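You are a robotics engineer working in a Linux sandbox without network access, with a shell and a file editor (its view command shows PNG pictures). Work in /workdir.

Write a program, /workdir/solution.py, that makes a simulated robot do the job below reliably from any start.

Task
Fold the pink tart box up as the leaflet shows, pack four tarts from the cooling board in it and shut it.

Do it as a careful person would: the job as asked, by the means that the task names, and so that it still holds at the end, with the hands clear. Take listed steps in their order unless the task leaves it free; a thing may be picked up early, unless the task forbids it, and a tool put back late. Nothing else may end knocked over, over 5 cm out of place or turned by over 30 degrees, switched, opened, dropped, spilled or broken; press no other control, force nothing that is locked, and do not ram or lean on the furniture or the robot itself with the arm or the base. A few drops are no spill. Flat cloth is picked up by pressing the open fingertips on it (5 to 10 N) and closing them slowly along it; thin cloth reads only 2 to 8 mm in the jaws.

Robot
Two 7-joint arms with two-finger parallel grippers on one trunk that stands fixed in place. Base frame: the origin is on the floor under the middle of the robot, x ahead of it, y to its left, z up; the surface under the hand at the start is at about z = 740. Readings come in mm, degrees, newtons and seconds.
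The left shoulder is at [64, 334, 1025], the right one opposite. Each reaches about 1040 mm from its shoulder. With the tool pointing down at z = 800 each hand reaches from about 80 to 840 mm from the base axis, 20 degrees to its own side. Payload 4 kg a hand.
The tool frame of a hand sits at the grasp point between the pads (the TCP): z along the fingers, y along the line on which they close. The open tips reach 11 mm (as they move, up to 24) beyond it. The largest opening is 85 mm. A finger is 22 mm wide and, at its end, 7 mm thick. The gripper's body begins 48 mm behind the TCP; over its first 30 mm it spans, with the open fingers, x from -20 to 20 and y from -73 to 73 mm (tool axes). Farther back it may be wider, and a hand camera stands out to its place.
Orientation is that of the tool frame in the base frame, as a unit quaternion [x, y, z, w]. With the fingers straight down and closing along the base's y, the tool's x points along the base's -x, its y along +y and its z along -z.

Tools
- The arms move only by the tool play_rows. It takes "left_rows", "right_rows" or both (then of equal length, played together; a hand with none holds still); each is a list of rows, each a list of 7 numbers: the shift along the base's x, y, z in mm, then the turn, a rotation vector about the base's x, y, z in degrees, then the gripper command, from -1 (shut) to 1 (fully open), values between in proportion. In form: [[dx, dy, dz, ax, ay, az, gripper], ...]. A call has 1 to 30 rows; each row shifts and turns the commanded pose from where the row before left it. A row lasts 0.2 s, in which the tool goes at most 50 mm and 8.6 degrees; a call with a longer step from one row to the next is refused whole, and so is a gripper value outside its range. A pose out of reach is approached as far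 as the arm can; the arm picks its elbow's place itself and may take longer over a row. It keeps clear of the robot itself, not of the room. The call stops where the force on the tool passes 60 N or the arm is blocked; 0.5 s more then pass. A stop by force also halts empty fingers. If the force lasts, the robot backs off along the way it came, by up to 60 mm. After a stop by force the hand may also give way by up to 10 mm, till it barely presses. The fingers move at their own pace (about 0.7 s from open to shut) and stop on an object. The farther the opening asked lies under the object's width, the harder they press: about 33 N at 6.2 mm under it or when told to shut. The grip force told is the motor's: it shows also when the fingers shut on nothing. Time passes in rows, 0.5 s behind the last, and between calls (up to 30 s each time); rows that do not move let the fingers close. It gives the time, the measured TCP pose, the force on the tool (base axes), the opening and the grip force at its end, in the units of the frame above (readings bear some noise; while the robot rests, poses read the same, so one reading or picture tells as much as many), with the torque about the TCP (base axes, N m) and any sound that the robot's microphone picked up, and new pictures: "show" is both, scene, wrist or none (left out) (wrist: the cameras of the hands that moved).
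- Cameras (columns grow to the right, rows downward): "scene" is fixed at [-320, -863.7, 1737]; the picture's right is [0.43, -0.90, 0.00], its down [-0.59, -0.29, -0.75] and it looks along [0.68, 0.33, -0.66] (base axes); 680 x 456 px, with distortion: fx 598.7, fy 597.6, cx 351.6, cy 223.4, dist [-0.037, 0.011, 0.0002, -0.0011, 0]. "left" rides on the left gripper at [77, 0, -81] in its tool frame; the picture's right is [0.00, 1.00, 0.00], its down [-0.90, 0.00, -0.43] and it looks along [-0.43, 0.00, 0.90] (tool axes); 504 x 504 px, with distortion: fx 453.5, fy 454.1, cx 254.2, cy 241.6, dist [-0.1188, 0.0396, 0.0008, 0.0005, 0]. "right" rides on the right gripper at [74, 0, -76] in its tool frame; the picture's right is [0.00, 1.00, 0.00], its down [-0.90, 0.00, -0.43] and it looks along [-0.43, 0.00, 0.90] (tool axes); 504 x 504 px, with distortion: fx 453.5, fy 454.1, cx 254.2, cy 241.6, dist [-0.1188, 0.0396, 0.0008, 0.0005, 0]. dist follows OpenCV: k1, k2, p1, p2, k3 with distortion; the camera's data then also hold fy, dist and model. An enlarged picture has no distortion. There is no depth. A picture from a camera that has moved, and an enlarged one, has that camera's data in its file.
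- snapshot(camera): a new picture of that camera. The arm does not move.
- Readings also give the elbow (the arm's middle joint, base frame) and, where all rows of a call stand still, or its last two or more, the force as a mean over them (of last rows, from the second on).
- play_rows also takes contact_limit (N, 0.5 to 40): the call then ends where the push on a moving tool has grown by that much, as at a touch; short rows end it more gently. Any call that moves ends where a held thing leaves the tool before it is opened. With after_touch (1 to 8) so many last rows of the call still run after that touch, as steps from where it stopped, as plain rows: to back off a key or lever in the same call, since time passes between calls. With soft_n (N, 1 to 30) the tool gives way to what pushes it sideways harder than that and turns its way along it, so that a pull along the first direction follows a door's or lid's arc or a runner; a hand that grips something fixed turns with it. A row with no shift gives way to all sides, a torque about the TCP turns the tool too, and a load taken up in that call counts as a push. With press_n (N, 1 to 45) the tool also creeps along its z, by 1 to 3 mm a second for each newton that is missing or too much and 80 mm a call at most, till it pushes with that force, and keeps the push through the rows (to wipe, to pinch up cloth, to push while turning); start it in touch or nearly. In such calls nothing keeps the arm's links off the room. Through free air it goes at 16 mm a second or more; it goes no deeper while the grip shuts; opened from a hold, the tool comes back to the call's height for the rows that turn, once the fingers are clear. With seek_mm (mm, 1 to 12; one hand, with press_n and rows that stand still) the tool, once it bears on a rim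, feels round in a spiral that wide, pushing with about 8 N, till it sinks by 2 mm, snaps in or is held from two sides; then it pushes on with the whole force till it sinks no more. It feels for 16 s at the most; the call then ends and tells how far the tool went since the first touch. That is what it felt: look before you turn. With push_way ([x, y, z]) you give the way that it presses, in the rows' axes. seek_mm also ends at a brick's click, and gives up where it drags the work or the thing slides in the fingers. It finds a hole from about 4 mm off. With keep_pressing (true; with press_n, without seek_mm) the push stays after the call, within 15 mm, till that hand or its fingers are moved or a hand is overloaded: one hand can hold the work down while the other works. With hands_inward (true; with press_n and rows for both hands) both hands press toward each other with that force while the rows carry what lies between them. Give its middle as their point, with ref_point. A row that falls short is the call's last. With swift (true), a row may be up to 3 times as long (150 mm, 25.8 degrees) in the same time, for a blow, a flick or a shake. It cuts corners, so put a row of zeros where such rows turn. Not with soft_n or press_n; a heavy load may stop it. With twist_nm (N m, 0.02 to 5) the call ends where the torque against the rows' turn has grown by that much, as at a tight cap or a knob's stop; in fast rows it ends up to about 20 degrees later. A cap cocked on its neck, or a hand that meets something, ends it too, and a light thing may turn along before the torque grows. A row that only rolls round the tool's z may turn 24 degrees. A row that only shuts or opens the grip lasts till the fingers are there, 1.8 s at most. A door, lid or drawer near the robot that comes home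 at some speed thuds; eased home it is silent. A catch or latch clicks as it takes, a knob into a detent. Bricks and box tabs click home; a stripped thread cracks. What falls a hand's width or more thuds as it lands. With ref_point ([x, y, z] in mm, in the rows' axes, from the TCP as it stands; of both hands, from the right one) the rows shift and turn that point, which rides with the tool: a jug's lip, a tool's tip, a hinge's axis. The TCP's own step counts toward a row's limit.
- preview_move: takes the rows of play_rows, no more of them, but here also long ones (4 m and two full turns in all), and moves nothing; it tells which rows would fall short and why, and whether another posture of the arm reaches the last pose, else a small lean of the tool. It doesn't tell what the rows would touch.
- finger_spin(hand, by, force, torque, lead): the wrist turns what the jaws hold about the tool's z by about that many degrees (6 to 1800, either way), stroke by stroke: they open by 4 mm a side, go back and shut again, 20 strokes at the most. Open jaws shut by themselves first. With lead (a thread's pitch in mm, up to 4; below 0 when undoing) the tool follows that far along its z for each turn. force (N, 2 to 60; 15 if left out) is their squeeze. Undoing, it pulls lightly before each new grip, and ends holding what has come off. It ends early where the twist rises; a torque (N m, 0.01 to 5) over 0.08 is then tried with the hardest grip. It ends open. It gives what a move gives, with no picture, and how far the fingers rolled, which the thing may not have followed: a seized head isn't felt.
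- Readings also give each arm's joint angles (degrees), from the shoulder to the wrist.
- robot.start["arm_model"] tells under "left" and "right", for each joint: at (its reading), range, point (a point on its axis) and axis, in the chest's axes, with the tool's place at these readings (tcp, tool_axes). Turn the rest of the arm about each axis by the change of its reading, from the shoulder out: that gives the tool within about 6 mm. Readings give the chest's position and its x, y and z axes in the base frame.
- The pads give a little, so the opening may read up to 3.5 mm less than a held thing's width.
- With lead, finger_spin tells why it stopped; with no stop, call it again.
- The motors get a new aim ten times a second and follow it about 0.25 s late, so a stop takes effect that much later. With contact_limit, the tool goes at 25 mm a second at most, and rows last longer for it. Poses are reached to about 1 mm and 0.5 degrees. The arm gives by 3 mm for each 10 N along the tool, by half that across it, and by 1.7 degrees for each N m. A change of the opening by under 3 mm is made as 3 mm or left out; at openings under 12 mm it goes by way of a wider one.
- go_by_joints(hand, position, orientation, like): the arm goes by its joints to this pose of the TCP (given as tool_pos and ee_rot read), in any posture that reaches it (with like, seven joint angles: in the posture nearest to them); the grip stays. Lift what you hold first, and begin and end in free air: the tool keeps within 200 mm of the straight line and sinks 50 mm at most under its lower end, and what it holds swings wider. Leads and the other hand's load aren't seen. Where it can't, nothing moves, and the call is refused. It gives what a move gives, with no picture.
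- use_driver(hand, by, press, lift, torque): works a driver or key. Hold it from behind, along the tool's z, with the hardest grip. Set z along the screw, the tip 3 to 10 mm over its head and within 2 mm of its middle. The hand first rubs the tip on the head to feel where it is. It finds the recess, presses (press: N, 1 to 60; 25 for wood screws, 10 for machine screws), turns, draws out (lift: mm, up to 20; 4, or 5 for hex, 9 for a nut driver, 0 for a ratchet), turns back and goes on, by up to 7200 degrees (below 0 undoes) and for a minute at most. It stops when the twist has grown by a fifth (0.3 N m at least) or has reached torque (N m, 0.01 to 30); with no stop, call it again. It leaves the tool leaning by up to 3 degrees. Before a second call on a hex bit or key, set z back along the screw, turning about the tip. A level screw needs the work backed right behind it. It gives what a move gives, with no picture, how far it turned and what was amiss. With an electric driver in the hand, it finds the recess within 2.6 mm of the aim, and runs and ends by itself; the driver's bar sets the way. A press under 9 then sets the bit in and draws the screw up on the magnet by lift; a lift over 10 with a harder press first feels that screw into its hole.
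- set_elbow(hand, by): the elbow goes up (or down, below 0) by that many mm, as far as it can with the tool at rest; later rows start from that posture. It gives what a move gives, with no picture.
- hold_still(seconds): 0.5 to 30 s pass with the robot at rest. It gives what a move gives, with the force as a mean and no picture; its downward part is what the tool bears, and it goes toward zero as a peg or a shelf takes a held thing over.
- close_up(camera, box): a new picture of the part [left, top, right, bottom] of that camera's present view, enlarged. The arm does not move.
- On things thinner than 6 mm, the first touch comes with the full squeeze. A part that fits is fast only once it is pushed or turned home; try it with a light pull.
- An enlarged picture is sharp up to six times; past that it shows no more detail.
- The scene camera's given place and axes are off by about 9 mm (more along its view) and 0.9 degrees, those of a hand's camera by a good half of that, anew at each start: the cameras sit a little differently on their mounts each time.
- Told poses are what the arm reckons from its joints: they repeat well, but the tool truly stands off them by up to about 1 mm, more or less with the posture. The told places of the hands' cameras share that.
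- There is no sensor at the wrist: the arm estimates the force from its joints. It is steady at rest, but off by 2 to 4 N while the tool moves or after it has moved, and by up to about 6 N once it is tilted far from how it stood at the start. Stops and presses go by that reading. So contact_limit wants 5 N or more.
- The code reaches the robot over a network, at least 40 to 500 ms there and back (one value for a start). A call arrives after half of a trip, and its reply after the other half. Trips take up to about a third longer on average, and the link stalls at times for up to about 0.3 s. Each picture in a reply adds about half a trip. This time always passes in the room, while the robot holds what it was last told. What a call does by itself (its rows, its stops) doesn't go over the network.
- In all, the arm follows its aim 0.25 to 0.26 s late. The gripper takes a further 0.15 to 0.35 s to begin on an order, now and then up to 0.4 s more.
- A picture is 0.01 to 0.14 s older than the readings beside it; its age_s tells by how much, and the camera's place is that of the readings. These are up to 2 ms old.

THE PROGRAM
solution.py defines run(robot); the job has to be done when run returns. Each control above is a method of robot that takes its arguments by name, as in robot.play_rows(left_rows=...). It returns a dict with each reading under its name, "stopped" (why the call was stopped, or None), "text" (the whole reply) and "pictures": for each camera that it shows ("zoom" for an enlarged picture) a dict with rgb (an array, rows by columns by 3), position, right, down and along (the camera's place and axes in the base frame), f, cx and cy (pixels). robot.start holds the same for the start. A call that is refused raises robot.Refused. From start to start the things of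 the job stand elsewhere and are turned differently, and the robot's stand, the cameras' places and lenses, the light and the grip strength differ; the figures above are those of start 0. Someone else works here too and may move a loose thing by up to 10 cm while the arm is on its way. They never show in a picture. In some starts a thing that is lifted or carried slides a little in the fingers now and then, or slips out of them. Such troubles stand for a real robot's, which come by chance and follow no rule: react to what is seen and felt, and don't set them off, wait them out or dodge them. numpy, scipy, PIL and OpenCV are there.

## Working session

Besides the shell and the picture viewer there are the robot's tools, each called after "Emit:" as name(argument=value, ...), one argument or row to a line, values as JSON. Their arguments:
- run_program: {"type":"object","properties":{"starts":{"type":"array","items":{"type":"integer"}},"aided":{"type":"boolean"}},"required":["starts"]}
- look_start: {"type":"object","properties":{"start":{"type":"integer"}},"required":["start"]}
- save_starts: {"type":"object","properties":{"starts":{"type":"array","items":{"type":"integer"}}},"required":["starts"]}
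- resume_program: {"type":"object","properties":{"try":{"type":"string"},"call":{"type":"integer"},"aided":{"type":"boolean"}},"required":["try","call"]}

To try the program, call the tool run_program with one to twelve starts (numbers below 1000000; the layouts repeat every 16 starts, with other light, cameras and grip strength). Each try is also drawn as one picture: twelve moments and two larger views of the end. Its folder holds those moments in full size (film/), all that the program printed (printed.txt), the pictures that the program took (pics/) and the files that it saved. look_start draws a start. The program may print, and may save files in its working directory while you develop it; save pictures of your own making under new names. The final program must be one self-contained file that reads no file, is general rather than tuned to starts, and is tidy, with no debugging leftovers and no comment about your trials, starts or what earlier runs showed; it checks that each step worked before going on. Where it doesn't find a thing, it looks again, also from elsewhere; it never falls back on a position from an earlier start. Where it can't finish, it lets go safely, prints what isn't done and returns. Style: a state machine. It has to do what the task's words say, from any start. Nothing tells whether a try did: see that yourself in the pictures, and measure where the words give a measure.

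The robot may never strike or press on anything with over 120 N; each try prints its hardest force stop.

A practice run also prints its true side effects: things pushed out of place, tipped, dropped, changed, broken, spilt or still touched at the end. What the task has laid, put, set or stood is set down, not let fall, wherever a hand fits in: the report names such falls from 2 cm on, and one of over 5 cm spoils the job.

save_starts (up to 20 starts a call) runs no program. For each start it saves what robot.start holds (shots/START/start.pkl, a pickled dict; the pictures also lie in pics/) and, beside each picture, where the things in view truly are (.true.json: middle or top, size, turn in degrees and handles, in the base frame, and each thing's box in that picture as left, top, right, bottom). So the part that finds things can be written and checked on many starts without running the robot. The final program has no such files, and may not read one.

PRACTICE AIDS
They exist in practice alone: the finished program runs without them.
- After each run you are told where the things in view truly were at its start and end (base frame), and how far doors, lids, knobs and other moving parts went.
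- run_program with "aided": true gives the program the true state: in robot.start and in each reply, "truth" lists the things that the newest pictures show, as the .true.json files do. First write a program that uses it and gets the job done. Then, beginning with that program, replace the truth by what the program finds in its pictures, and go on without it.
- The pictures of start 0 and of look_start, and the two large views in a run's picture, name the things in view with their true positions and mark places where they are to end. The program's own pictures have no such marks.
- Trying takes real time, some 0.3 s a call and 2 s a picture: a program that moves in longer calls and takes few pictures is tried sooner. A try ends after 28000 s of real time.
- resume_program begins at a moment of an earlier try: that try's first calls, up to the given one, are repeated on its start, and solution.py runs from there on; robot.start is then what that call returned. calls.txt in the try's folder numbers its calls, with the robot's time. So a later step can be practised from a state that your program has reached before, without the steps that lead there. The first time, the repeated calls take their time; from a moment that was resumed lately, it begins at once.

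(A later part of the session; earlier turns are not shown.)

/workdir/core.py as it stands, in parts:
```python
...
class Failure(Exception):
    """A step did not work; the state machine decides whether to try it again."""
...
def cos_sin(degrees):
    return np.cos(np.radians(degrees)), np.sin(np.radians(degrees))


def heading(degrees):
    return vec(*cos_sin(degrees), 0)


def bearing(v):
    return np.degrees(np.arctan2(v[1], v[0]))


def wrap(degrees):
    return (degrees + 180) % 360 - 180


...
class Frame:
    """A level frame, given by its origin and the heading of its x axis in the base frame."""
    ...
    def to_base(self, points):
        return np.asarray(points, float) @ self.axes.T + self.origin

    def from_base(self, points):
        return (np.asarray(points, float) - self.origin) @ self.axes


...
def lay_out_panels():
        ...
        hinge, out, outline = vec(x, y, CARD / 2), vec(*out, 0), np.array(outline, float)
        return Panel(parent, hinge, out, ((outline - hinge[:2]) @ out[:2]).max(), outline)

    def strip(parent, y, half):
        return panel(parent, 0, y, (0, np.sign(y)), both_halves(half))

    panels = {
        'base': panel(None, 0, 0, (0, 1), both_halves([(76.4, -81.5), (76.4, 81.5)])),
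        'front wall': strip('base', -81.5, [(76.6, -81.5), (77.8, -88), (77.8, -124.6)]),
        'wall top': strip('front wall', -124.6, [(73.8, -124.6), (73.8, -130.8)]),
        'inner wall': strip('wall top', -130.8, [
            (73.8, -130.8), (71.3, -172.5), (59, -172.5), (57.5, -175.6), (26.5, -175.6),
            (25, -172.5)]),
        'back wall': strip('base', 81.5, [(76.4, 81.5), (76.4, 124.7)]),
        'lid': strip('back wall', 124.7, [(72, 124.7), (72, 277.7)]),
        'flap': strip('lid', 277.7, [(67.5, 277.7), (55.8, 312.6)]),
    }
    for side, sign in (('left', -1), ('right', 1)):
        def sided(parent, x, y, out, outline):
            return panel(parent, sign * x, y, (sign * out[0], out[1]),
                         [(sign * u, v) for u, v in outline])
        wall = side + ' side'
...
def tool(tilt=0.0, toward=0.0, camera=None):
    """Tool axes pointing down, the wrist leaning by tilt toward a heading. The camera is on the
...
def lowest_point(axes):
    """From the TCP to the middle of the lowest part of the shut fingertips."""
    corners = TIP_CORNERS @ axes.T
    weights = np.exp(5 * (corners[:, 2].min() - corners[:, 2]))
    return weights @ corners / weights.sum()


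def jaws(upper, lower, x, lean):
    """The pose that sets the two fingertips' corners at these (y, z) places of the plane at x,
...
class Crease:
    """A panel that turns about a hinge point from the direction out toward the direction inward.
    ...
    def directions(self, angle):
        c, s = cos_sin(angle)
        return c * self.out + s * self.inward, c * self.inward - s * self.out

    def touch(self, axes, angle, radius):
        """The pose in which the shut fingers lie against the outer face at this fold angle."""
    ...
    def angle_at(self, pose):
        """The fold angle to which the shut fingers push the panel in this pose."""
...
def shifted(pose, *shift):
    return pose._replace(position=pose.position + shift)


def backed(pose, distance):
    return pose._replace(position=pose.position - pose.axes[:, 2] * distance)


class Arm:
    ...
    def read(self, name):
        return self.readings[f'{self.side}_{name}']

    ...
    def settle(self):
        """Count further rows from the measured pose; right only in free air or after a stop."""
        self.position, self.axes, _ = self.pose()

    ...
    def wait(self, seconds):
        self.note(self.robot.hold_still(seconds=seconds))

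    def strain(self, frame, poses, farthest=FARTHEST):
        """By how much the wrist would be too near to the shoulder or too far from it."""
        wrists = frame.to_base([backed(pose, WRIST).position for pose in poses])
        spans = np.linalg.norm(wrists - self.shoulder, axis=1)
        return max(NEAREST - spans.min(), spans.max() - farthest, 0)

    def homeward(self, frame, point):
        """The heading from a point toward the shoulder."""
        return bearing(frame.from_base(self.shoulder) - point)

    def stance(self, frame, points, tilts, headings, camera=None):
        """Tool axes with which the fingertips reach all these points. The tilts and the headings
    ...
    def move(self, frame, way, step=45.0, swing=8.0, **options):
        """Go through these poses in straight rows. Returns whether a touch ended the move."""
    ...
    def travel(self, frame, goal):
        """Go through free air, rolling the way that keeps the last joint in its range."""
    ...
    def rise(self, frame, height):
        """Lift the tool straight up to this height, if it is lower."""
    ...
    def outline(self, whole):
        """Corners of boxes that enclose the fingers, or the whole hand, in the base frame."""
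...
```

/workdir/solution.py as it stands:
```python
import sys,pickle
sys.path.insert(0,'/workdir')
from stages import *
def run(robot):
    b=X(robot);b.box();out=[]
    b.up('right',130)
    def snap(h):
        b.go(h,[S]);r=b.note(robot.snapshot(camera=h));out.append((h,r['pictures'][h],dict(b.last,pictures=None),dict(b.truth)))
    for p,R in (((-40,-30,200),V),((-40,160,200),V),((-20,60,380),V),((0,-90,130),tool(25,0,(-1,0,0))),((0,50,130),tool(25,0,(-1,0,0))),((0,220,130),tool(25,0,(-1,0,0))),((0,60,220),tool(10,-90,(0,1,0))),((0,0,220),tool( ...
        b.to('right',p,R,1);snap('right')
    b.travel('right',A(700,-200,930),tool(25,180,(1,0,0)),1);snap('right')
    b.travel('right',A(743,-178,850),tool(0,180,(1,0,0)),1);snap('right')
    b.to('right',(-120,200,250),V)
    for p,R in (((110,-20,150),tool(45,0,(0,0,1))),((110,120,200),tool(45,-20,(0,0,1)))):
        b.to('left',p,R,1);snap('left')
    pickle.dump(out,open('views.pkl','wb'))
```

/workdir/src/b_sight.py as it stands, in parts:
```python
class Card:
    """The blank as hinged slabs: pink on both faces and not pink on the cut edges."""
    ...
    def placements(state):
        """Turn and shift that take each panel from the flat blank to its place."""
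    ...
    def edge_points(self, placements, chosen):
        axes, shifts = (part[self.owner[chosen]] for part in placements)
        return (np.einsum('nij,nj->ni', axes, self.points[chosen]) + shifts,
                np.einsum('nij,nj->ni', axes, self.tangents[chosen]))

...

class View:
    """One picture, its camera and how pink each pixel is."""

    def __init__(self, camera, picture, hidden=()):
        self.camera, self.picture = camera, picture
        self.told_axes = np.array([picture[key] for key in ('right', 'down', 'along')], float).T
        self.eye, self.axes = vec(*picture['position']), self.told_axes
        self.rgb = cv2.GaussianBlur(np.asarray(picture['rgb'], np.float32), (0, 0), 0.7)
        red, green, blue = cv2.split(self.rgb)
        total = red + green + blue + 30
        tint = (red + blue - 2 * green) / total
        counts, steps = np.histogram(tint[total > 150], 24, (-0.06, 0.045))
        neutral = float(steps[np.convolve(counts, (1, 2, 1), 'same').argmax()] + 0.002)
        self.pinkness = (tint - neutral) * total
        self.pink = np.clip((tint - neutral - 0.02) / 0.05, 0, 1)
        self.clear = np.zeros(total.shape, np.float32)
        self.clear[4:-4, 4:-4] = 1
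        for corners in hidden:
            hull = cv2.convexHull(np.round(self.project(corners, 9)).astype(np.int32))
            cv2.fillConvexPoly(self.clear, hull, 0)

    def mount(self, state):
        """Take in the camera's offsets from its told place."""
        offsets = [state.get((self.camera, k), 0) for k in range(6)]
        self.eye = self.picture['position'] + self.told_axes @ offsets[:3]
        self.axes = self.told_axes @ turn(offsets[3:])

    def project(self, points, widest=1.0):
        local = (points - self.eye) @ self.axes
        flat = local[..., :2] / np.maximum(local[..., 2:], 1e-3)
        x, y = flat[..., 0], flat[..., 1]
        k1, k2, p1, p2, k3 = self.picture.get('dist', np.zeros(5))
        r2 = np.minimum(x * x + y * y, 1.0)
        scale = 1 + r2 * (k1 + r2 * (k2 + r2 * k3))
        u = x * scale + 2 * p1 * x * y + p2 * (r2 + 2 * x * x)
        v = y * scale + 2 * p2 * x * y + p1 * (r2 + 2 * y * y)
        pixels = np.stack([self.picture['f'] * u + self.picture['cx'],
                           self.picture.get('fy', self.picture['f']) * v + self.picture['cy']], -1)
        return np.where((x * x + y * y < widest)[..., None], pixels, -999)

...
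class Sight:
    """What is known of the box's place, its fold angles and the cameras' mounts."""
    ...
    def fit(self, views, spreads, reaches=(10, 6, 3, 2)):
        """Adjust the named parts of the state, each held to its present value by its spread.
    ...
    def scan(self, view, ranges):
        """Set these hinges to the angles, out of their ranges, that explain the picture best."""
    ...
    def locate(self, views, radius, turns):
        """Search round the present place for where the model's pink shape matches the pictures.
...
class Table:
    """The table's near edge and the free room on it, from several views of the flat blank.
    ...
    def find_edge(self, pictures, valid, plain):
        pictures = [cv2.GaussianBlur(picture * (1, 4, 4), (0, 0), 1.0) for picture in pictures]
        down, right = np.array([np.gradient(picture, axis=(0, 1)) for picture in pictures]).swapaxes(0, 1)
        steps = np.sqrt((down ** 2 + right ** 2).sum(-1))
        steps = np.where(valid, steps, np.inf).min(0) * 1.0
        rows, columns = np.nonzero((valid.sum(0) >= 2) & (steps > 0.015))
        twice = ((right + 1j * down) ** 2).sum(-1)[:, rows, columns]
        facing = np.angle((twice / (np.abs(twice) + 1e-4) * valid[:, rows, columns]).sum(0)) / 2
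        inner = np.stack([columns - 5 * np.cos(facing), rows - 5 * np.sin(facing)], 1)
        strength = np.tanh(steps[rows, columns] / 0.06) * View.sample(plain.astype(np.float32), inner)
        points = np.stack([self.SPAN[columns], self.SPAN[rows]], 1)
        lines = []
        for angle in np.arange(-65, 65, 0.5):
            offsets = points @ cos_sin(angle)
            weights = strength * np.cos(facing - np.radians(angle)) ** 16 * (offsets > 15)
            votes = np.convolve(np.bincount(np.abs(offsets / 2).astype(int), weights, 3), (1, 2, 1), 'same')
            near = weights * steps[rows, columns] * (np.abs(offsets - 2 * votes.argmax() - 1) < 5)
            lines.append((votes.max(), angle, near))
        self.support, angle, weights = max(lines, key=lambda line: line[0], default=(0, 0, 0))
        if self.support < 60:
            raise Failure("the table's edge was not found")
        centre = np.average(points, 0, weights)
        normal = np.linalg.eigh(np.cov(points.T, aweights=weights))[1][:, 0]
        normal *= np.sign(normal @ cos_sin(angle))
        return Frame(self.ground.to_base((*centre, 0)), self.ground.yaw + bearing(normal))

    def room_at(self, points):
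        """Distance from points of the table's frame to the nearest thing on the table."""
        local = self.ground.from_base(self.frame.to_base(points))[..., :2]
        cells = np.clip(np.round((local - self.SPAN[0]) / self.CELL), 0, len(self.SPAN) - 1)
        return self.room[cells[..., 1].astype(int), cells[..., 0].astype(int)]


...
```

```bash
cd /workdir && python3 - <<'E'
s=open('src/b_sight.py').read()
s=s.replace('''            hull = cv2.convexHull(np.round(self.project(corners, 9)).astype(np.int32))
            cv2.fillConvexPoly(self.clear, hull, 0)
''','''            pixels = self.project(corners, 25)
            if (pixels != OFF_PICTURE).all():
                cv2.fillConvexPoly(self.clear, cv2.convexHull(np.round(pixels).astype(np.int32)), 0)
''').replace("pixels, -999)","pixels, OFF_PICTURE)").replace('''class View:
''','''OFF_PICTURE = -9999.0


class View:
''').replace("steps = np.where(valid, steps, np.inf).min(0) * 1.0","steps = np.where(valid, steps, np.inf).min(0)")
open('src/b_sight.py','w').write(s)
E
cat > src/d_push.py <<'E'


# --------------------------------------------------------------------------------- pushing

OVERHANG_EDGE = 40.0
Push = namedtuple('Push', 'start direction length axes result')


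class Pusher:
    """Plans fingertip pushes that bring the box to where its right side overhangs the table.

    Places are (x, y, yaw in radians) of the box's friction centre in the table's frame. The
    fingertip is taken to stick to the card, and the table's friction to resist turning as if it
    acted at the radius of gyration.
    """

    CENTRE, GYRATION = 55j, 135.0
    RUN_UP, STEP, STEPS = 12.0, 3.0, 40

    def __init__(self, sight, table, arm):
        self.table, self.arm = table, arm
        middle = table.frame.from_base(sight.box.to_base((0, self.CENTRE.imag, 0)))
        self.place = complex(*middle[:2]), np.radians(wrap(sight.box.yaw - table.frame.yaw))
        points = sight.card.edge_points(Card.placements(sight.state), np.arange(len(sight.card.owner)))[0]
        hull = cv2.convexHull(sight.box.from_base(points)[:, :2].astype(np.float32))[:, 0]
        hull = hull[:, 0] + 1j * hull[:, 1] - self.CENTRE
        run = np.r_[0, np.cumsum(np.abs(np.roll(hull, -1) - hull))]
        self.rim = np.interp(np.arange(0, run[-1], 30), run, np.r_[hull, hull[0]])
        self.handles = self.list_handles(sight.state)
        shifts = np.arange(-150, 151, 5)
        room = self.room((self.place[0].imag + shifts)[:, None] * 1j - OVERHANG_EDGE + self.rim).min(1)
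        self.goal = self.place[0].imag + shifts[(np.minimum(room, 25) - 0.1 * np.abs(shifts)).argmax()]

    @staticmethod
    def list_handles(state):
        """Where the box can be pushed as it is folded now: point, inward direction and height."""
        handles = []
        for side, sign in (('left', -1), ('right', 1)):
            if state[side + ' side'] < 20:
                handles += [(sign * 119 + 1j * y, -sign, 0) for y in (-100, -55, -15, 20, 55, 95)]
            else:
                x = 78 + 44 * max(cos_sin(state[side + ' side'])[0], 0)
                handles += [(sign * x + 1j * y, -sign, 44) for y in (-60, -20, 20, 60)]
            if state['back wall'] < 10:
                flat = state[side + ' wing'] < 20
                handles += [(sign * (107 if flat else 74) + 1j * y, -sign, 0 if flat else 35)
                            for y in (185, 242)]
        if state['front wall'] < 10:
            handles += [(x - 175j, 1j, 0) for x in (-42, 42)] + [(-172.5j, 1j, 0)]
        elif state['inner wall'] > 70:
            handles += [(x - 83j, 1j, 44) for x in (-50, 0, 50)]
        if state['back wall'] < 10 and state['flap'] < 20:
            handles += [(x + 313j, -1j, 0) for x in (-35, 35)]
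        return handles

    def room(self, points):
        return self.table.room_at(np.stack([points.real, points.imag, 0 * points.real], -1))

    def miss(self, middle, yaw):
        astray = np.maximum(np.abs(middle.imag - self.goal) - 8, 0)
        return np.sqrt((middle.real + OVERHANG_EDGE) ** 2 + (160 * yaw) ** 2 + (0.7 * astray) ** 2)

    def outcomes(self, middle, yaw, points, normals, directions, step):
        """Places after each step of each push from each place, and which of them are safe."""
        spin = np.exp(1j * yaw)[:, None]
        way, first = directions * spin, middle[:, None] + self.rim * spin
        landing = middle[:, None] + points * spin - way * (self.RUN_UP + 11)
        safe = self.room(landing) > np.where(points.imag > 80, 70, 17)
        least_room = np.minimum(self.room(first).min(1) - 1.5, 5)[:, None]
        deepest = np.minimum(first.real.min(1), -190)[:, None] - 12
        middle, yaw, start = middle[:, None], yaw[:, None], yaw[:, None]
        track = []
        for _ in range(int(self.STEP * self.STEPS / step)):
            lever = points * np.exp(1j * yaw)
            inertia, moment = self.GYRATION ** 2 + np.abs(lever) ** 2, lever.conj() * way
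            slide = (self.GYRATION ** 2 * way + moment.real * lever) / inertia
            middle, yaw = middle + slide * step, yaw + moment.imag / inertia * step
            rim = middle[..., None] + self.rim * np.exp(1j * yaw)[..., None]
            safe = (safe & (np.abs(np.angle(slide / normals / np.exp(1j * yaw))) < np.radians(40))
                    & (np.abs(yaw - start) < np.radians(25)) & (rim.real.min(-1) > deepest)
                    & ((middle.real < -25) | (slide.real < 0)) & (self.room(rim).min(-1) > least_room))
            track.append((middle, yaw, safe))
        return (np.stack(part, -1) for part in zip(*track))

    def tool_for(self, point, direction):
        """Axes with which the arm can make this push, or None. Behind the box the tool leans
        forward, to keep the camera off what stands there."""
        ends = [vec(spot.real, spot.imag, 0) for spot in (point - 25 * direction, point + 40 * direction)]
        ahead = np.degrees(np.angle(direction))
        trailing = abs(wrap(ahead - self.arm.homeward(self.table.frame, ends[0]))) < 90
        for tilt in (0, 15, 25, 35)[int(direction.real > 0.5):3 + int(trailing)]:
            axes = tool(tilt, ahead, ahead + 180 * trailing)
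            poses = [Pose(end - lowest_point(axes) + UP * z, axes) for end in ends for z in (0, 60)]
            if self.arm.strain(self.table.frame, poses) == 0:
                return axes
        return None

    def plan(self):
        """The first of the two pushes that together come nearest to the goal."""
        middle, yaw = self.place
        spin, options = np.exp(1j * yaw), []
        for (point, normal, height), slant in itertools.product(self.handles, (-25, 0, 25)):
            point, direction = point - self.CENTRE, normal * np.exp(1j * np.radians(slant))
            axes = self.tool_for(middle + point * spin, direction * spin)
            if axes is not None:
                options.append((point, normal, direction, height, axes, abs(slant)))
        if not options:
            raise Failure('the box is out of reach')
        *pushes, heights, tools, slants = (np.array(part) for part in zip(*options))
        middles, yaws, safe = (part[0] for part in self.outcomes(
            np.array([middle]), np.array([yaw]), *pushes, self.STEP))
        misses = np.where(safe, self.miss(middles, yaws), np.inf)
        costs = misses.copy()
        which, when = np.nonzero(safe & (np.arange(self.STEPS) % 4 == 3))
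        if len(which):
            *places, fine = self.outcomes(middles[which, when], yaws[which, when], *pushes, 2 * self.STEP)
            later = np.where(fine, self.miss(*places), np.inf).min((1, 2))
            costs[which, when] = np.minimum(costs[which, when], later + 4 + 0.12 * misses[which, when])
        costs += 0.03 * slants[:, None]
        best, steps = np.unravel_index(costs.argmin(), costs.shape)
        if not safe[best, steps]:
            raise Failure('no push is free')
        point, _, direction, height, axes, _ = options[best]
        slant = np.angle(direction / options[best][1])
        front = 11 * (axes[2, 2] < -0.999) + max(height, 2) * np.hypot(*axes[:2, 2]) / -axes[2, 2]
        start = middle + (point - direction * (self.RUN_UP + front + 8 * abs(np.tan(slant)))) * spin
        origin = middles[best, steps] - self.CENTRE * np.exp(1j * yaws[best, steps])
        return Push(vec(start.real, start.imag, 0), heading(np.degrees(np.angle(direction * spin))),
                    self.RUN_UP + (steps + 1) * self.STEP, axes,
                    (vec(origin.real, origin.imag, 0), np.degrees(yaws[best, steps])))
E
cat > src/e_job.py <<'E'


# --------------------------------------------------------------------------------- the job

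CAMERA, GAZE = vec(75, 0, -78), vec(-0.43, 0, 0.9)
SPRING_BACK = 0.6
Fold = namedtuple('Fold', 'least rest peak')
FOLDS = {'side': Fold(85, 90, 154), 'front ear': Fold(77, 83, 146), 'back ear': Fold(88, 93, 162),
         'wing': Fold(91, 96, 162), 'flap': Fold(56, 65, 115)}
ROLLED = ('front wall', 'wall top', 'inner wall')
ROLL_WAY = [((-150, 62), (-178, 28)), ((-100, 70), (-128, 36)), ((-56, 69), (-84, 35)),
            ((-45, 52), (-83, 33)), ((-43, 32), (-83, 25)), ((-50, 18), (-84, 18)),
            ((-56, 7), (-84, 7)), ((-66, 7), (-84, 7))]
TART_TOP, BOARD = 16.0, 10.0
SLOTS = [vec(x, y, CARD + TART_TOP) for x, y in ((31, -31), (-31, 31), (-31, -31), (31, 31))]


def mount_spreads(camera):
    return {(camera, k): 6.0 if k < 3 else 0.7 for k in range(6)}


class Job:
    """The states of the job. Each one returns the name of the next or raises Failure."""

    def __init__(self, robot):
        self.robot, self.readings = robot, dict(robot.start)
        self.left, self.right = (Arm(robot, self.readings, side) for side in ('left', 'right'))
        self.sight = Sight(740.0)
        self.state = self.sight.state
        self.table, self.touched = None, False
        self.after_placing = 'calibrate'
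        self.tarts, self.carrying = [], None

    @property
    def box(self):
        return self.sight.box

    # ---- looking

    def picture(self, camera):
        picture = self.robot.snapshot(camera=camera)['pictures'][camera]
        view = View(camera, picture, [corners for arm in (self.left, self.right)
                                      for corners in arm.outline(whole=arm.side != camera)])
        view.mount(self.state)
        return view

    def picture_of(self, arm, target, distance, roll=0, tilt=25):
        """A picture of a base frame point from a distance, the tool rolled and tilted about so."""
        home = arm.homeward(BASE, target)

        def pose(lean):
            axes = tool(lean[0], home + lean[1], home + 180 + roll)
            return Pose(target - axes @ (CAMERA + distance * GAZE), axes, WIDE)

        leans = itertools.product(range(0, 61, 5), roll * np.linspace(0, 1, 5))
        arm.travel(BASE, pose(min(leans, key=lambda lean: (
            abs(lean[0] - tilt) + 0.2 * abs(lean[1] - roll) + 3 * arm.strain(BASE, [pose(lean)], 670)))))
        return self.picture(arm.side)

    def upright(self, points, camera=180):
        """Axes for the right hand, as upright as its reach to these box frame points allows."""
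        home = self.right.homeward(self.box, vec(*points[0]))
        return self.right.stance(self.box, points, (0, 0, 26), (home, home, home), camera)

    def station(self, arm, y):
        """The pose from which a hand looks at the box round y, clear of the other hand."""
        if arm is self.right:
            point = vec(-65, y, 200)
            axes = self.upright([point])
        else:
            point = vec(110, y, 140)
            axes = arm.stance(self.box, [point], (45, 35, 55), (0, -25, 25))
        return backed(Pose(point, axes, WIDE), TIP)

    def track(self, view, *scans):
        """Fit the box's place to a picture, then search the given hinge ranges and fit all."""
        place = {'x': 8, 'y': 8, 'yaw': 4}
        before = dict(self.state)
        if self.sight.fit([view], place)[0] < 0.4:
            near = dict(self.state)
            share = self.sight.fit([view], place, (2,))[0]
            self.state.update(before)
            self.sight.locate([view], 130, range(-40, 41, 3))
            if self.sight.fit([view], place)[0] < share + 0.1:
                self.state.update(near)
        for ranges in scans:
            self.sight.scan(view, ranges)
        folded = {name: 3 for name in HINGES if abs(self.state[name]) > 2 and name not in ROLLED[1:]}
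        share = self.sight.fit([view], {**place, **folded}, (5, 3, 2))[0]
        if share < 0.35:
            self.state.update(before)
        return share >= 0.35

    def look(self, arm, y, *scans):
        """Look at the box from the hand's station, and from elsewhere if it is not seen there."""
        for shift in (0, 70, -70):
            arm.travel(self.box, self.station(arm, y + shift))
            view = self.picture(arm.side)
            if self.track(view, *scans):
                return view
        raise Failure('the box was not recognised')

    def park(self, arm):
        if arm is self.left:
            point = vec(190, -70, 150)
            axes = arm.stance(self.box, [point], (40, 20, 55), (0, -20, 40))
        else:
            point = vec(-40, 150, 270)
            axes = self.upright([point])
        arm.travel(self.box, Pose(point, axes))

    def edge_at(self, y):
        """The box frame x of the table's edge at this y."""
        inside, further = self.table.frame.from_base(self.box.to_base([(0, y, 0), (1, y, 0)]))[:, 0]
        return -inside / (further - inside)

    def placed_within(self, tolerance):
        return all(abs(self.edge_at(y) - OVERHANG_EDGE) < tolerance for y in (-130, 130))

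    # ---- touching

    def probe(self, frame, pose):
        """Lower the shut right fingers, which in this pose would just touch the table, onto it."""
        arm = self.right
        arm.move(frame, [shifted(pose, 0, 0, 9)])
        for depth in (3, 7, 11):
            arm.move(frame, [shifted(pose, 0, 0, -depth), PAUSE], step=6)
            found = arm.pose(frame)
            height = found.position[2] + (TIP_CORNERS @ found.axes.T)[:, 2].min()
            if height > 1.2 - depth:
                height += frame.origin[2]
                if self.touched and height > self.state['z'] + 2:
                    raise Failure('the fingers came down on something')
                self.state['z'], self.touched = height, True
                return height - frame.origin[2]
        raise Failure('the fingers found no table')

    def hold(self, arm, x, y, toward=0):
        """Press the card onto the table with shut fingers, and keep pressing."""
        box, points = self.box, [(x, y, 0), (x, y, 90)]
        if arm is self.right:
            axes, force = self.upright(points), 28
        else:
            axes, force = arm.stance(box, points, (40, 34, 50), (toward, toward - 10, toward + 10)), 32
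        spot = Pose(vec(x, y, CARD) - lowest_point(axes), axes, 0)
        arm.travel(box, shifted(spot, 0, 0, 90))
        self.press_down(arm, spot, force)

    def press_down(self, arm, spot, force):
        box = self.box
        if arm.move(box, [shifted(spot, 0, 0, 2.5)], contact_limit=10):
            raise Failure('the holding fingers met something on their way down')
        press = dict(press_n=force, push_way=[0, 0, -1], keep_pressing=True)
        before = arm.force(box)
        arm.move(box, [PAUSE] * 6, **press)
        drag = (arm.force(box) - before) * (0.35, 0.35, 0)
        arm.move(BASE, [Pose(arm.position + box.axes @ drag), PAUSE, PAUSE], **press)
        arm.settle()
        if abs(arm.pose(box).position[2] - spot.position[2]) > 5:
            raise Failure('the holding fingers are not on the card')

    def let_go(self, arm):
        arm.rise(self.box, 130)
        if arm is self.left:
            self.park(arm)

    def overfold(self, arm, crease, axes, start, peak):
        """Carry a panel on to its peak angle, making up for the arm's give, and let it set."""
        box, radius = self.box, crease.length - 7
        way = [crease.touch(axes, angle, radius) for angle in np.arange(peak, start, -8.0)[::-1]]
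        give = crease.directions(peak)[1] * (0.62, 0.62, 0.33)
        force = 4.0
        arm.move(box, way + [shifted(way[-1], *(give * force))], step=10)
        for _ in range(4):
            force = np.clip(force + 1.5 * (peak - crease.angle_at(arm.pose(box))), 0, 22)
            arm.move(box, [shifted(way[-1], *(give * force)), PAUSE, PAUSE])
        arm.wait(3)
        back = [crease.touch(axes, peak - less, radius) for less in (15, 35, 55, 70)]
        arm.move(box, back + [shifted(back[-1], *(crease.out * 25 + UP * 50))])

    def fold(self, name, arm, y, stroke, *also):
        """Repeat a stroke, each time further, until the panel is seen to rest where it should."""
        least, rest, peak = next(fold for kind, fold in FOLDS.items() if name.endswith(kind))
        scans = [{hinge: np.arange(-55 if 'ear' in hinge else 0, 125, 3)} for hinge in (name, *also)]
        for attempt in range(5):
            angle = self.state[name]
            if angle >= least:
                return
            if attempt == 4:
                raise Failure(f'the {name} does not stay folded')
            if attempt and angle > least - 25:
                peak = min(peak + (rest - angle) / SPRING_BACK, 172)
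            stroke(name, angle, peak)
            self.state[name] = rest
            self.look(arm, y, *scans)

    def lift_from_below(self, name, angle, peak):
        """The left hand folds a panel that overhangs the table."""
        arm, box, panel = self.left, self.box, PANELS[name]
        x, y = panel.hinge[0], panel.hinge[1] - 10
        crease = Crease((x, y, CARD / 2), panel.out, UP, panel.length)
        axes = arm.stance(box, [(x - 30, y, 20), (x + 75, y, -10), (x + 75, y, 80)],
                          (50, 46, 56), (0, -20, 20))
        start = angle - (10 if angle < 20 else 20)
        under = crease.touch(axes, start, panel.length - 8)._replace(opening=0)
        arm.travel(box, shifted(under, 40, 0, 90))
        if arm.move(box, [shifted(under, 30, 0, 0)]) or arm.move(box, [under], contact_limit=10):
            raise Failure(f'the finger could not get under the {name}')
        self.overfold(arm, crease, axes, start, peak)
        arm.rise(box, 110)

    def lift_by_edge(self, name, angle, peak):
        """The right hand rubs a flat panel's edge up off the table, then folds the panel on."""
        arm, box, panel = self.right, self.box, PANELS[name]
        along = np.abs(np.cross(panel.out, UP))
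        first, second = {'left side': (40, -45), 'left wing': (200, 238), 'flap': (-10, -20)}[name]
        foot, out, length = panel.hinge * np.abs(panel.out), panel.out, panel.length
        axes = self.upright([foot + along * first + out * (length + 20)], bearing(out))
        floor = 0.0

        def at_edge(place, reach, z):
            corners = TIP_CORNERS @ axes.T
            position = foot + along * (place - corners.mean(0) @ along)
            return Pose(position + out * (reach - (corners @ out).min())
                        + UP * (z + floor - corners[:, 2].min()), axes, 0)

        def on_arc(place, degrees, squeeze, sink=0):
            c, s = cos_sin(degrees)
            return at_edge(place, length * c - squeeze, length * s - 1 - degrees / 15 - sink)

        if angle < 14:
            arm.travel(box, at_edge(first, length + 8, 175))
            floor = self.probe(box, at_edge(first, length + 8, 0))
            arm.move(box, [at_edge(first, length + 8, -1), on_arc(first, 0, 1), on_arc(first, 0, 7), PAUSE],
                     step=5)
            arm.move(box, [on_arc(first, a, 7) for a in (3, 7, 12, 18, 24, 32, 40, 48)] + [PAUSE], step=8)
            arm.move(box, [at_edge(first, length + 8, 0.7 * length)])
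        axes = self.upright([foot + along * second + out * (length + 20)], bearing(out))
        if angle >= 14:
            arm.travel(box, at_edge(second, length + 8, 175))
        arm.move(box, [at_edge(second, length + 8, 0.7 * length), at_edge(second, length + 8, 6)])
        arm.move(box, [on_arc(second, a, 3, 6.5) for a in range(24, 73, 8)], step=10)
        crease = Crease(foot + along * second + UP * CARD / 2, out, UP, length)
        self.overfold(arm, crease, axes, 88, peak)
        arm.rise(box, 190)

    def swing_ear(self, name, angle, peak):
        """The right hand swings an ear of a standing side inward."""
        arm, box, panel = self.right, self.box, PANELS[name]
        sign, z = np.sign(panel.hinge[0]), 17
        x = sign * (76.4 + z / np.tan(np.radians(self.state[panel.parent])))
        crease = Crease((x, panel.hinge[1], z), panel.out, (-sign, 0, 0), panel.length, top=44)
        angles = np.linspace(angle - 25, peak, 20)
        rough = [crease.touch(tool(), a, panel.length - 12).position - UP * TIP for a in angles]
        axes = self.upright([min(rough, key=sum) + UP * 40, *rough])
        way = [crease.touch(axes, a, panel.length - 12)._replace(opening=0) for a in angles]
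        arm.travel(box, shifted(way[0], 0, 0, 150))
        arm.move(box, [shifted(way[0], 0, 0, 35)])
        if arm.move(box, way[:1], contact_limit=8):
            raise Failure(f'the finger came down on the {name}')
        arm.move(box, way[1:], step=20)
        arm.wait(5)
        back = [crease.touch(axes, a, panel.length - 12) for a in np.linspace(peak, 60, 6)[1:]]
        arm.move(box, back + [shifted(back[-1], 0, 0, 150)])

    def raise_wall(self, name, seconds):
        """The left hand lifts the front or back wall upright by its overhanging end."""
        arm, box, panel = self.left, self.box, PANELS[name]
        front, y = name == 'front wall', panel.hinge[1]
        radii, ends, length = ((50, 36), (63, 52), 94) if front else ((34, 34), (68, 62), 44)
        outermost = max(ends[0], self.edge_at(y + panel.out[1] * radii[0]) + 17)
        axes = arm.stance(box, [(ends[1], y, 35), (outermost + 45, y + panel.out[1] * radii[0], 0),
                                (outermost + 45, y + panel.out[1] * radii[0], 80)],
                          (50, 46, 56), (0, -10, 30) if front else (0, -15, 15))

        def at(angle):
            x = np.interp(angle, (25, 60), (outermost, ends[1]))
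            crease = Crease((x, y, CARD / 2), panel.out, UP, length, right=77)
            return crease.touch(axes, angle, np.interp(angle, (0, 60), radii))._replace(opening=0)

        arm.travel(box, shifted(at(0), 50, 0, 90))
        arm.move(box, [shifted(at(-8), 40, 0, 0)])
        if arm.move(box, [at(-8)], contact_limit=10):
            raise Failure(f'the finger could not get under the {name}')
        arm.move(box, [at(angle) for angle in np.linspace(0, 94.5, 14)], step=9)
        arm.wait(seconds)
        arm.move(box, [at(70), at(45), at(20), shifted(at(20), 50, 0, 0), shifted(at(20), 50, 0, 90)])
        self.state[name] = 35

    def lean_jaws(self, places, x, lean, most):
        """The least lean from the one given with which the left jaws reach all these places."""
        return min(range(lean, most + 1, 2), key=lambda tried: tried + 3 * self.left.strain(
            self.box, [jaws(*place, x, tried) for place in places]))

    # ---- states

    def find_box(self):
        point = vec(300, 150, self.state['z'] + 310)
        self.left.travel(BASE, Pose(point, tool(20, self.left.homeward(BASE, point))))
        views = []
        for spot in (None, (560, -450), (620, -100), (620, 200), (400, -650)):
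            if spot is not None:
                views.append(self.picture_of(self.right, vec(*spot, self.state['z']), 520, tilt=35))
            scene = self.picture('scene')
            self.state.update(x=600.0, y=-200.0, yaw=0.0)
            if self.sight.locate([scene, *views], 560, range(0, 360, 4)) > 0.45:
                return 'survey'
        raise Failure('the box was not found')

    def survey(self):
        arm, views = self.right, []
        for x, y, distance, roll in ((30, 70, 470, 0), (0, 0, 310, 75), (40, -170, 450, 0),
                                     (40, 260, 450, 0), (0, 110, 310, -75)):
            views.append(self.picture_of(arm, self.box.to_base((x, y, 0)), distance, roll))
            if len(views) == 1 and self.sight.locate(views, 140, range(-40, 41, 2)) < 0.45:
                raise Failure('the box is not where it was seen')
        free = {'x': 15, 'y': 15, 'z': 0.1 if self.touched else 15, 'yaw': 4, **mount_spreads('right')}
        if min(self.sight.fit(views, free, (24, 16, 10, 6, 3, 2, 2))) < 0.5:
            raise Failure('the views of the box disagree')
        self.table = Table(self.sight, views)
        self.note_tarts(views + [self.picture('scene')])
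        return 'place_box'

    def place_box(self):
        arm = self.right
        for _ in range(16):
            view = self.picture_of(arm, self.box.to_base((0, 55, 0)), 400)
            if not self.track(view):
                raise Failure('the box was lost while it was pushed')
            pusher = Pusher(self.sight, self.table, arm)
            if self.touched and self.placed_within(7) and abs(pusher.place[0].imag - pusher.goal) < 16:
                return self.after_placing
            push = pusher.plan()
            frame = Frame((*self.table.frame.origin[:2], self.state['z']), self.table.frame.yaw)
            start = Pose(push.start - lowest_point(push.axes), push.axes, 0)
            arm.travel(frame, shifted(start, 0, 0, 70))
            z = self.probe(frame, start) + 0.3 if push.start[0] < -20 else 0.8
            end = shifted(start, *(push.direction * push.length + UP * z))
            arm.move(frame, [shifted(start, 0, 0, z)])
            arm.move(frame, [end, PAUSE], step=8)
            arm.move(frame, [shifted(end, *(-10 * push.direction + UP * lift)) for lift in (1, 70)])
            self.state['x'], self.state['y'], _ = frame.to_base(push.result[0])
            self.state['yaw'] = frame.yaw + push.result[1]
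        raise Failure('the box could not be pushed to the edge')

    def calibrate(self):
        views = [self.picture_of(self.right, self.box.to_base((0, y, 0)), 300, roll, 10)
                 for y, roll in ((110, -75), (-20, 75), (0, -30))]
        self.park(self.right)
        for y in (-50, 40):
            self.left.travel(self.box, self.station(self.left, y))
            views.append(self.picture('left'))
        self.park(self.left)
        free = {'x': 3, 'y': 3, 'yaw': 1, **mount_spreads('right'), **mount_spreads('left')}
        if min(self.sight.fit(views, free, (20, 14, 10, 6, 3, 2, 2))) < 0.5:
            raise Failure('the views of the box disagree')
        return 'fold_right_side'

    def fold_right_side(self):
        self.hold(self.right, -25, 20)
        self.look(self.left, -20)
        self.fold('right side', self.left, -20, self.lift_from_below, 'right front ear', 'right back ear')
        self.park(self.left)
        self.let_go(self.right)
        return 'fold_left_side'

    def fold_left_side(self):
        self.look(self.right, 0)
        self.hold(self.left, 5, 45, toward=15)
        self.look(self.right, 0)
        self.fold('left side', self.right, 0, self.lift_by_edge, 'left front ear', 'left back ear')
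        for ear in ('left front ear', 'right front ear'):
            self.fold(ear, self.right, -20, self.swing_ear)
        self.left.rise(self.box, 90)
        return 'fold_back_ears'

    def fold_back_ears(self):
        self.hold(self.left, 5, -45, toward=-25)
        self.look(self.right, 20)
        for ear in ('left back ear', 'right back ear'):
            self.fold(ear, self.right, 20, self.swing_ear)
        self.let_go(self.left)
        return 'roll_front'

    def roll_front(self):
        arm = self.left
        self.hold(self.right, -20, 30)
        self.look(arm, -60)
        if self.state['front wall'] < 20:
            self.raise_wall('front wall', 4)
            self.look(arm, -60, {'front wall': np.arange(0, 90, 2)})
        if self.state['front wall'] < 20:
            raise Failure('the front wall did not rise')
        box, lean = self.box, self.lean_jaws(ROLL_WAY, 20, 30, 42)
        way = [jaws(*place, 20, lean) for place in ROLL_WAY]
        arm.sounds = ''
        arm.travel(box, shifted(way[0], 70, -30, 25))
        arm.move(box, [shifted(way[0], 0, -25, 20), way[0]])
        arm.move(box, way[1:4], step=8, swing=5)
        for pose in way[4:]:
            arm.move(box, [pose, PAUSE, PAUSE], step=6, swing=5)
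        ROCK
        axes = arm.stance(box, [(0, -78, 47), (0, -78, 80)], (30, 24, 46), (0, -20, 20))
        seat = Pose(vec(0, -78, 47) - lowest_point(axes), axes, 0)
        arm.travel(box, shifted(seat, 0, 0, 30))
        arm.move(box, [seat])
        arm.move(box, [PAUSE] * 10, press_n=14, push_way=[0, 0, -1])
        arm.rise(box, 110)
        self.state.update(dict.fromkeys(ROLLED, 90.0))
        self.look(arm, -60, dict(zip(ROLLED, (np.arange(30, 91, 10), (0, 45, 90), np.arange(0, 91, 18)))))
        if min(self.state[name] for name in ROLLED) < 82 or 'click' not in arm.sounds:
            raise Failure('the tabs did not click into their slots')
        self.right.rise(box, 90)
        return 'fold_back_wall'

    def fold_back_wall(self):
        arm = self.left
        self.hold(self.right, -20, -25)
        self.look(arm, 110)
        self.raise_wall('back wall', 1)
        self.look(arm, 110, {'back wall': np.arange(0, 70, 1)})
        if self.state['back wall'] < 12:
            raise Failure('the back wall did not rise')
        box, radius = self.box, 88
        axes = arm.stance(box, [(5, 170, 0), (5, 110, 110)], (40, 34, 52), (-5, -30, 10))
        way = [Pose(vec(5, 81.5, CARD) + vec(0, *cos_sin(angle)) * radius - lowest_point(axes), axes, 0)
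               for angle in np.linspace(75, 6, 8)]
        arm.travel(box, shifted(way[0], 60, 0, 50))
        arm.move(box, way[:1])
        arm.move(box, way[1:], step=12)
        self.press_down(arm, Pose(vec(5, 81.5 + radius, CARD) - lowest_point(axes), axes), 32)
        self.state['back wall'] = self.state['lid'] = 0.0
        self.right.rise(box, 200)
        return 'fold_lid'

    def fold_lid(self):
        self.look(self.right, 200)
        for name in ('left wing', 'flap'):
            self.fold(name, self.right, 200, self.lift_by_edge)
        self.let_go(self.left)
        return 'fold_right_wing'

    def fold_right_wing(self):
        self.hold(self.right, -20, 215)
        self.look(self.left, 190)
        self.fold('right wing', self.left, 190, self.lift_from_below)
        self.right.rise(self.box, 130)
        return 'raise_lid'

    def raise_lid(self):
        self.hold(self.right, -20, -25)
        self.look(self.left, 110, {'back wall': np.arange(0, 20, 1)})
        self.raise_wall('back wall', 5)
        self.look(self.left, 80, {'back wall': np.arange(0, 70, 1)})
        if self.state['back wall'] < 25:
            raise Failure('the lid did not stay up')
        self.park(self.left)
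        self.let_go(self.right)
        return 'pack'
E
sed -n '/def roll/,/^def [a-z]*(/p' runs/028_start4/solution.py | head -30; cat runs/028_start4/solution.py | head -30; cat runs/029_start4/solution.py | head -20
```

```text
import sys
sys.path.insert(0,'/workdir')
from stages import *
def run(robot):
    b=X(robot);b.shot();b.box();h='left';b.g[h]=-1
    x=20
    def rp(t,r): b.rep(h,t,*FN);print(snd(r),b.last['left_width'],b.last['left_finger_force'])
    r=b.mv(h,[S]*10);rp('wait',r)
    for t,w in((6,18),(12,14),(18,11),(5,10),(0,10)):
        c,s=np.cos(np.radians(t)),np.sin(np.radians(t))
        p,R,_=jaws((-84+w*c,8+w*s),(-84,8),x)
        r=b.mv(h,[(p,R,-1),S,S,S],v=3,w=2);rp(t,r)
    r=b.mv(h,[(None,None,gw(35)),S,S,(p+A(20,0,70),None)]);rp('off',r);b.zz(0,-80,30,70)
import sys
sys.path.insert(0,'/workdir')
from stages import *
def run(robot):
    b=X(robot);b.shot();seat(b);wings(b)
```

```bash
cd /workdir && cut -c1-190 runs/027_start4/printed.txt | tail -16; cut -c1-190 runs/028_start4/printed.txt; head -4 runs/029_start4/printed.txt | cut -c1-190; cut -c1-170 runs/040_start4/printed.txt
```

```text
k3 tip [  7.5 -66.8  48. ] F [-0.4 -3.7  2.4] box [0. 0. 1.] 132.0 0 [91.2, 62.4, 11.5, 99.1, 99.5, 84.0, 84.4]
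k4 tip [  6.4 -63.6  41.3] F [ 1.3 -3.5  8.7] box [0. 0. 1.] 132.0 0 [91.0, 64.1, 35.0, 98.6, 98.5, 85.2, 85.2]
[] 43.2 5.2
STOP left stopped in row 4 (left hand): the held thing left the tool; the commanded pose is now the measured one
k5 tip [  8.1 -66.   26.5] F [-2.4 -1.8 -1.9] box [0. 0. 1.] 132.0 0 [90.6, 96.5, 33.6, 91.3, 91.3, 90.3, 90.3]
[('stopped', 'stopped in row 4 (left hand): the held thing left the tool; the commanded pose is now the measured one'), ('stopped in row 4 (left hand)', 'the held thing left the tool; the co
k6 tip [  9.2 -68.6  15.7] F [-1.8 -0.2  1.6] box [0. 0. 1.] 132.0 0 [90.5, 97.8, 50.6, 89.9, 89.9, 90.3, 90.3]
[] 28.8 1.4
k7 tip [  9.7 -72.2  14.5] F [-2.2  0.7  1.3] box [0. 0. 1.] 132.0 0 [88.5, 96.0, 62.2, 89.5, 89.5, 90.3, 90.3]
[] 23.0 12.5
shut tip [  9.7 -73.8  15.3] F [-2.4  3.2  2.9] box [0. 0. 1.] 132.0 0 [88.4, 86.8, 76.0, 89.5, 89.5, 90.3, 90.3]
[] 20.5 20.5
off tip [ 30.4 -74.2  83.4] F [-2.  -1.  -1.7] box [0. 0. 1.] 132.0 0 [52.1, 55.1, 40.8, 87.2, 86.5, 90.1, 89.1]
[]
wait tip [  9.8 -74.3  15. ] F [-2.9  2.2  2.7] box [0. 0. 1.] 132.0 0 [88.6, 83.3, 81.0, None, 89.5, 90.3, 90.3]
[] 19.2 18.4
6 tip [  9.8 -77.6  15.6] F [-2.4  1.2  3.3] box [0. 0. 1.] 132.0 0 [89.4, 70.4, 104.4, None, 89.6, 90.3, 90.2]
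[] 12.5 21.6
12 tip [ 10.  -77.3  15.4] F [-3.2  6.4  2.6] box [ 0.7 -0.7  1. ] 132.0 0 [89.1, 68.5, 104.1, None, 89.5, 90.3, 90.2]
[] 14.4 23.2
18 tip [  9.8 -76.5  15.6] F [-2.8 10.2  2.4] box [ 0.7 -0.7  1. ] 132.0 0 [88.6, 65.9, 101.2, None, 89.5, 90.3, 90.2]
[] 17.9 23.2
5 tip [ 10.2 -78.6  15.8] F [-0.9  4.6  4.7] box [ 0.7 -0.7  1. ] 132.0 0 [89.6, 70.2, 106.7, None, 89.6, 90.3, 90.2]
[] 11.2 19.9
0 tip [ 10.2 -79.6  15.7] F [-3.9  2.   2.3] box [ 0.7 -0.7  1. ] 132.0 0 [90.1, 71.5, 108.7, None, 89.7, 90.3, 90.2]
[] 9.6 15.1
off tip [ 32.1 -83.8  80.7] F [-0.6 -0.8  0.2] box [ 0.7 -0.7  1. ] 132.0 0 [89.6, 75.4, 103.3, None, 89.6, 90.2, 90.2]
[] 35.5 0.0
seat tip [-10.8 -77.6  50.8] F [ 5.5 -1.4 13.8] box [0. 0. 1.] 132.0 0 [90.6, 82.7, 96.2, None, 90.0, 90.2, 90.1]
['heard: click, click']
off tip [ -8.9 -79.2  85.9] F [-1.  -2.3 -1.3] box [0. 0. 1.] 132.0 0 [89.4, 82.9, 96.1, None, 89.6, 90.2, 90.1]
hold right [ 1.   0.2 26.8] [ 1.2  0.5 29.6]
free tip [102.1 -77.8  83.3] F [-1.7 -0.5 -2.5] box [-1.3 -1.5  1. ] 131.0 0 [90.6, 46.8, 65.1, 95.0, 95.8]
63 tip [-34.9  -8.5  93.1] F [-3.4  1.   1.2] box [-1.  -5.7  1. ] 132.0 0 [90.6, 60.0, 65.1, 95.0, 95.8]
straddle tip [ 25.3 -54.9 113.3] F [-1.8  0.4 -3. ] box [-0.9 -7.2  1. ] 132.0 0 [90.6, 59.6, 65.1, 95.0, 95.8]
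stop tip [ 0.1 92.1 12.7] F [-1.7  1.6  1.7] box [-0.9 -7.2  2. ] 132.0 0 [90.4, 59.4, 65.4, 95.0, 95.8]
tuck tip [ 25.4 -37.3  95.8] F [-2.1 -4.   0.3] box [-1.5  1.3  2. ] 132.0 0 [87.0, 68.4, 101.0, 95.0, 95.8]
in tip [ 25.1 -46.5  59.9] F [ 0.2 -4.2 -1.3] box [-0.8  0.7  1. ] 132.0 0 [86.2, 85.1, 103.2, 95.0, 95.4]
turned tip [ 25.8 -43.5  68.6] F [-0.5 -2.3 -1. ] box [-1.4 -0.1  1. ] 132.0 0 [86.3, 85.5, 90.0, 95.0, 95.4]
86 tip [ 25.8 -44.2  61.9] F [-1. -1.  0.] box [-2.1 -0.9  2. ] 132.0 0 [86.7, 88.8, 89.2, 95.0, 95.4]
[]
90 tip [ 25.4 -45.1  54. ] F [-1.8 -1.1  0.4] box [-2.1 -0.9  1. ] 132.0 0 [87.1, 92.6, 86.9, 95.0, 95.4]
[]
92 tip [ 25.  -45.2  50.8] F [-2.5 -1.2  0.4] box [-2.1 -0.9  1. ] 132.0 0 [87.2, 94.2, 85.4, 95.0, 95.4]
[]
held tip [ 25.  -45.2  50.7] F [-2.1 -1.  -0.3] box [-2.1 -0.9  1. ] 132.0 0 [87.2, 94.5, 85.1, 95.0, 95.4]
L off tip [205.9 -44.9 150.7] F [-0.9 -0.4 -1.6] box [-2.1 -0.9  1. ] 132.0 0 [87.2, 94.5, 85.1, 94.6, 95.4]
up tip [205.9 -45.4 149.9] F [-0.   0.3 -1.7] box [-2.1 -0.9  1. ] 132.0 0 [87.2, 94.5, 85.1, 94.6, 95.4]
later tip [205.8 -45.4 150. ] F [ 0.3  0.3 -1.8] box [-2.1 -0.9  1. ] 132.0 0 [87.2, 94.5, 85.1, 94.6, 95.4]
```

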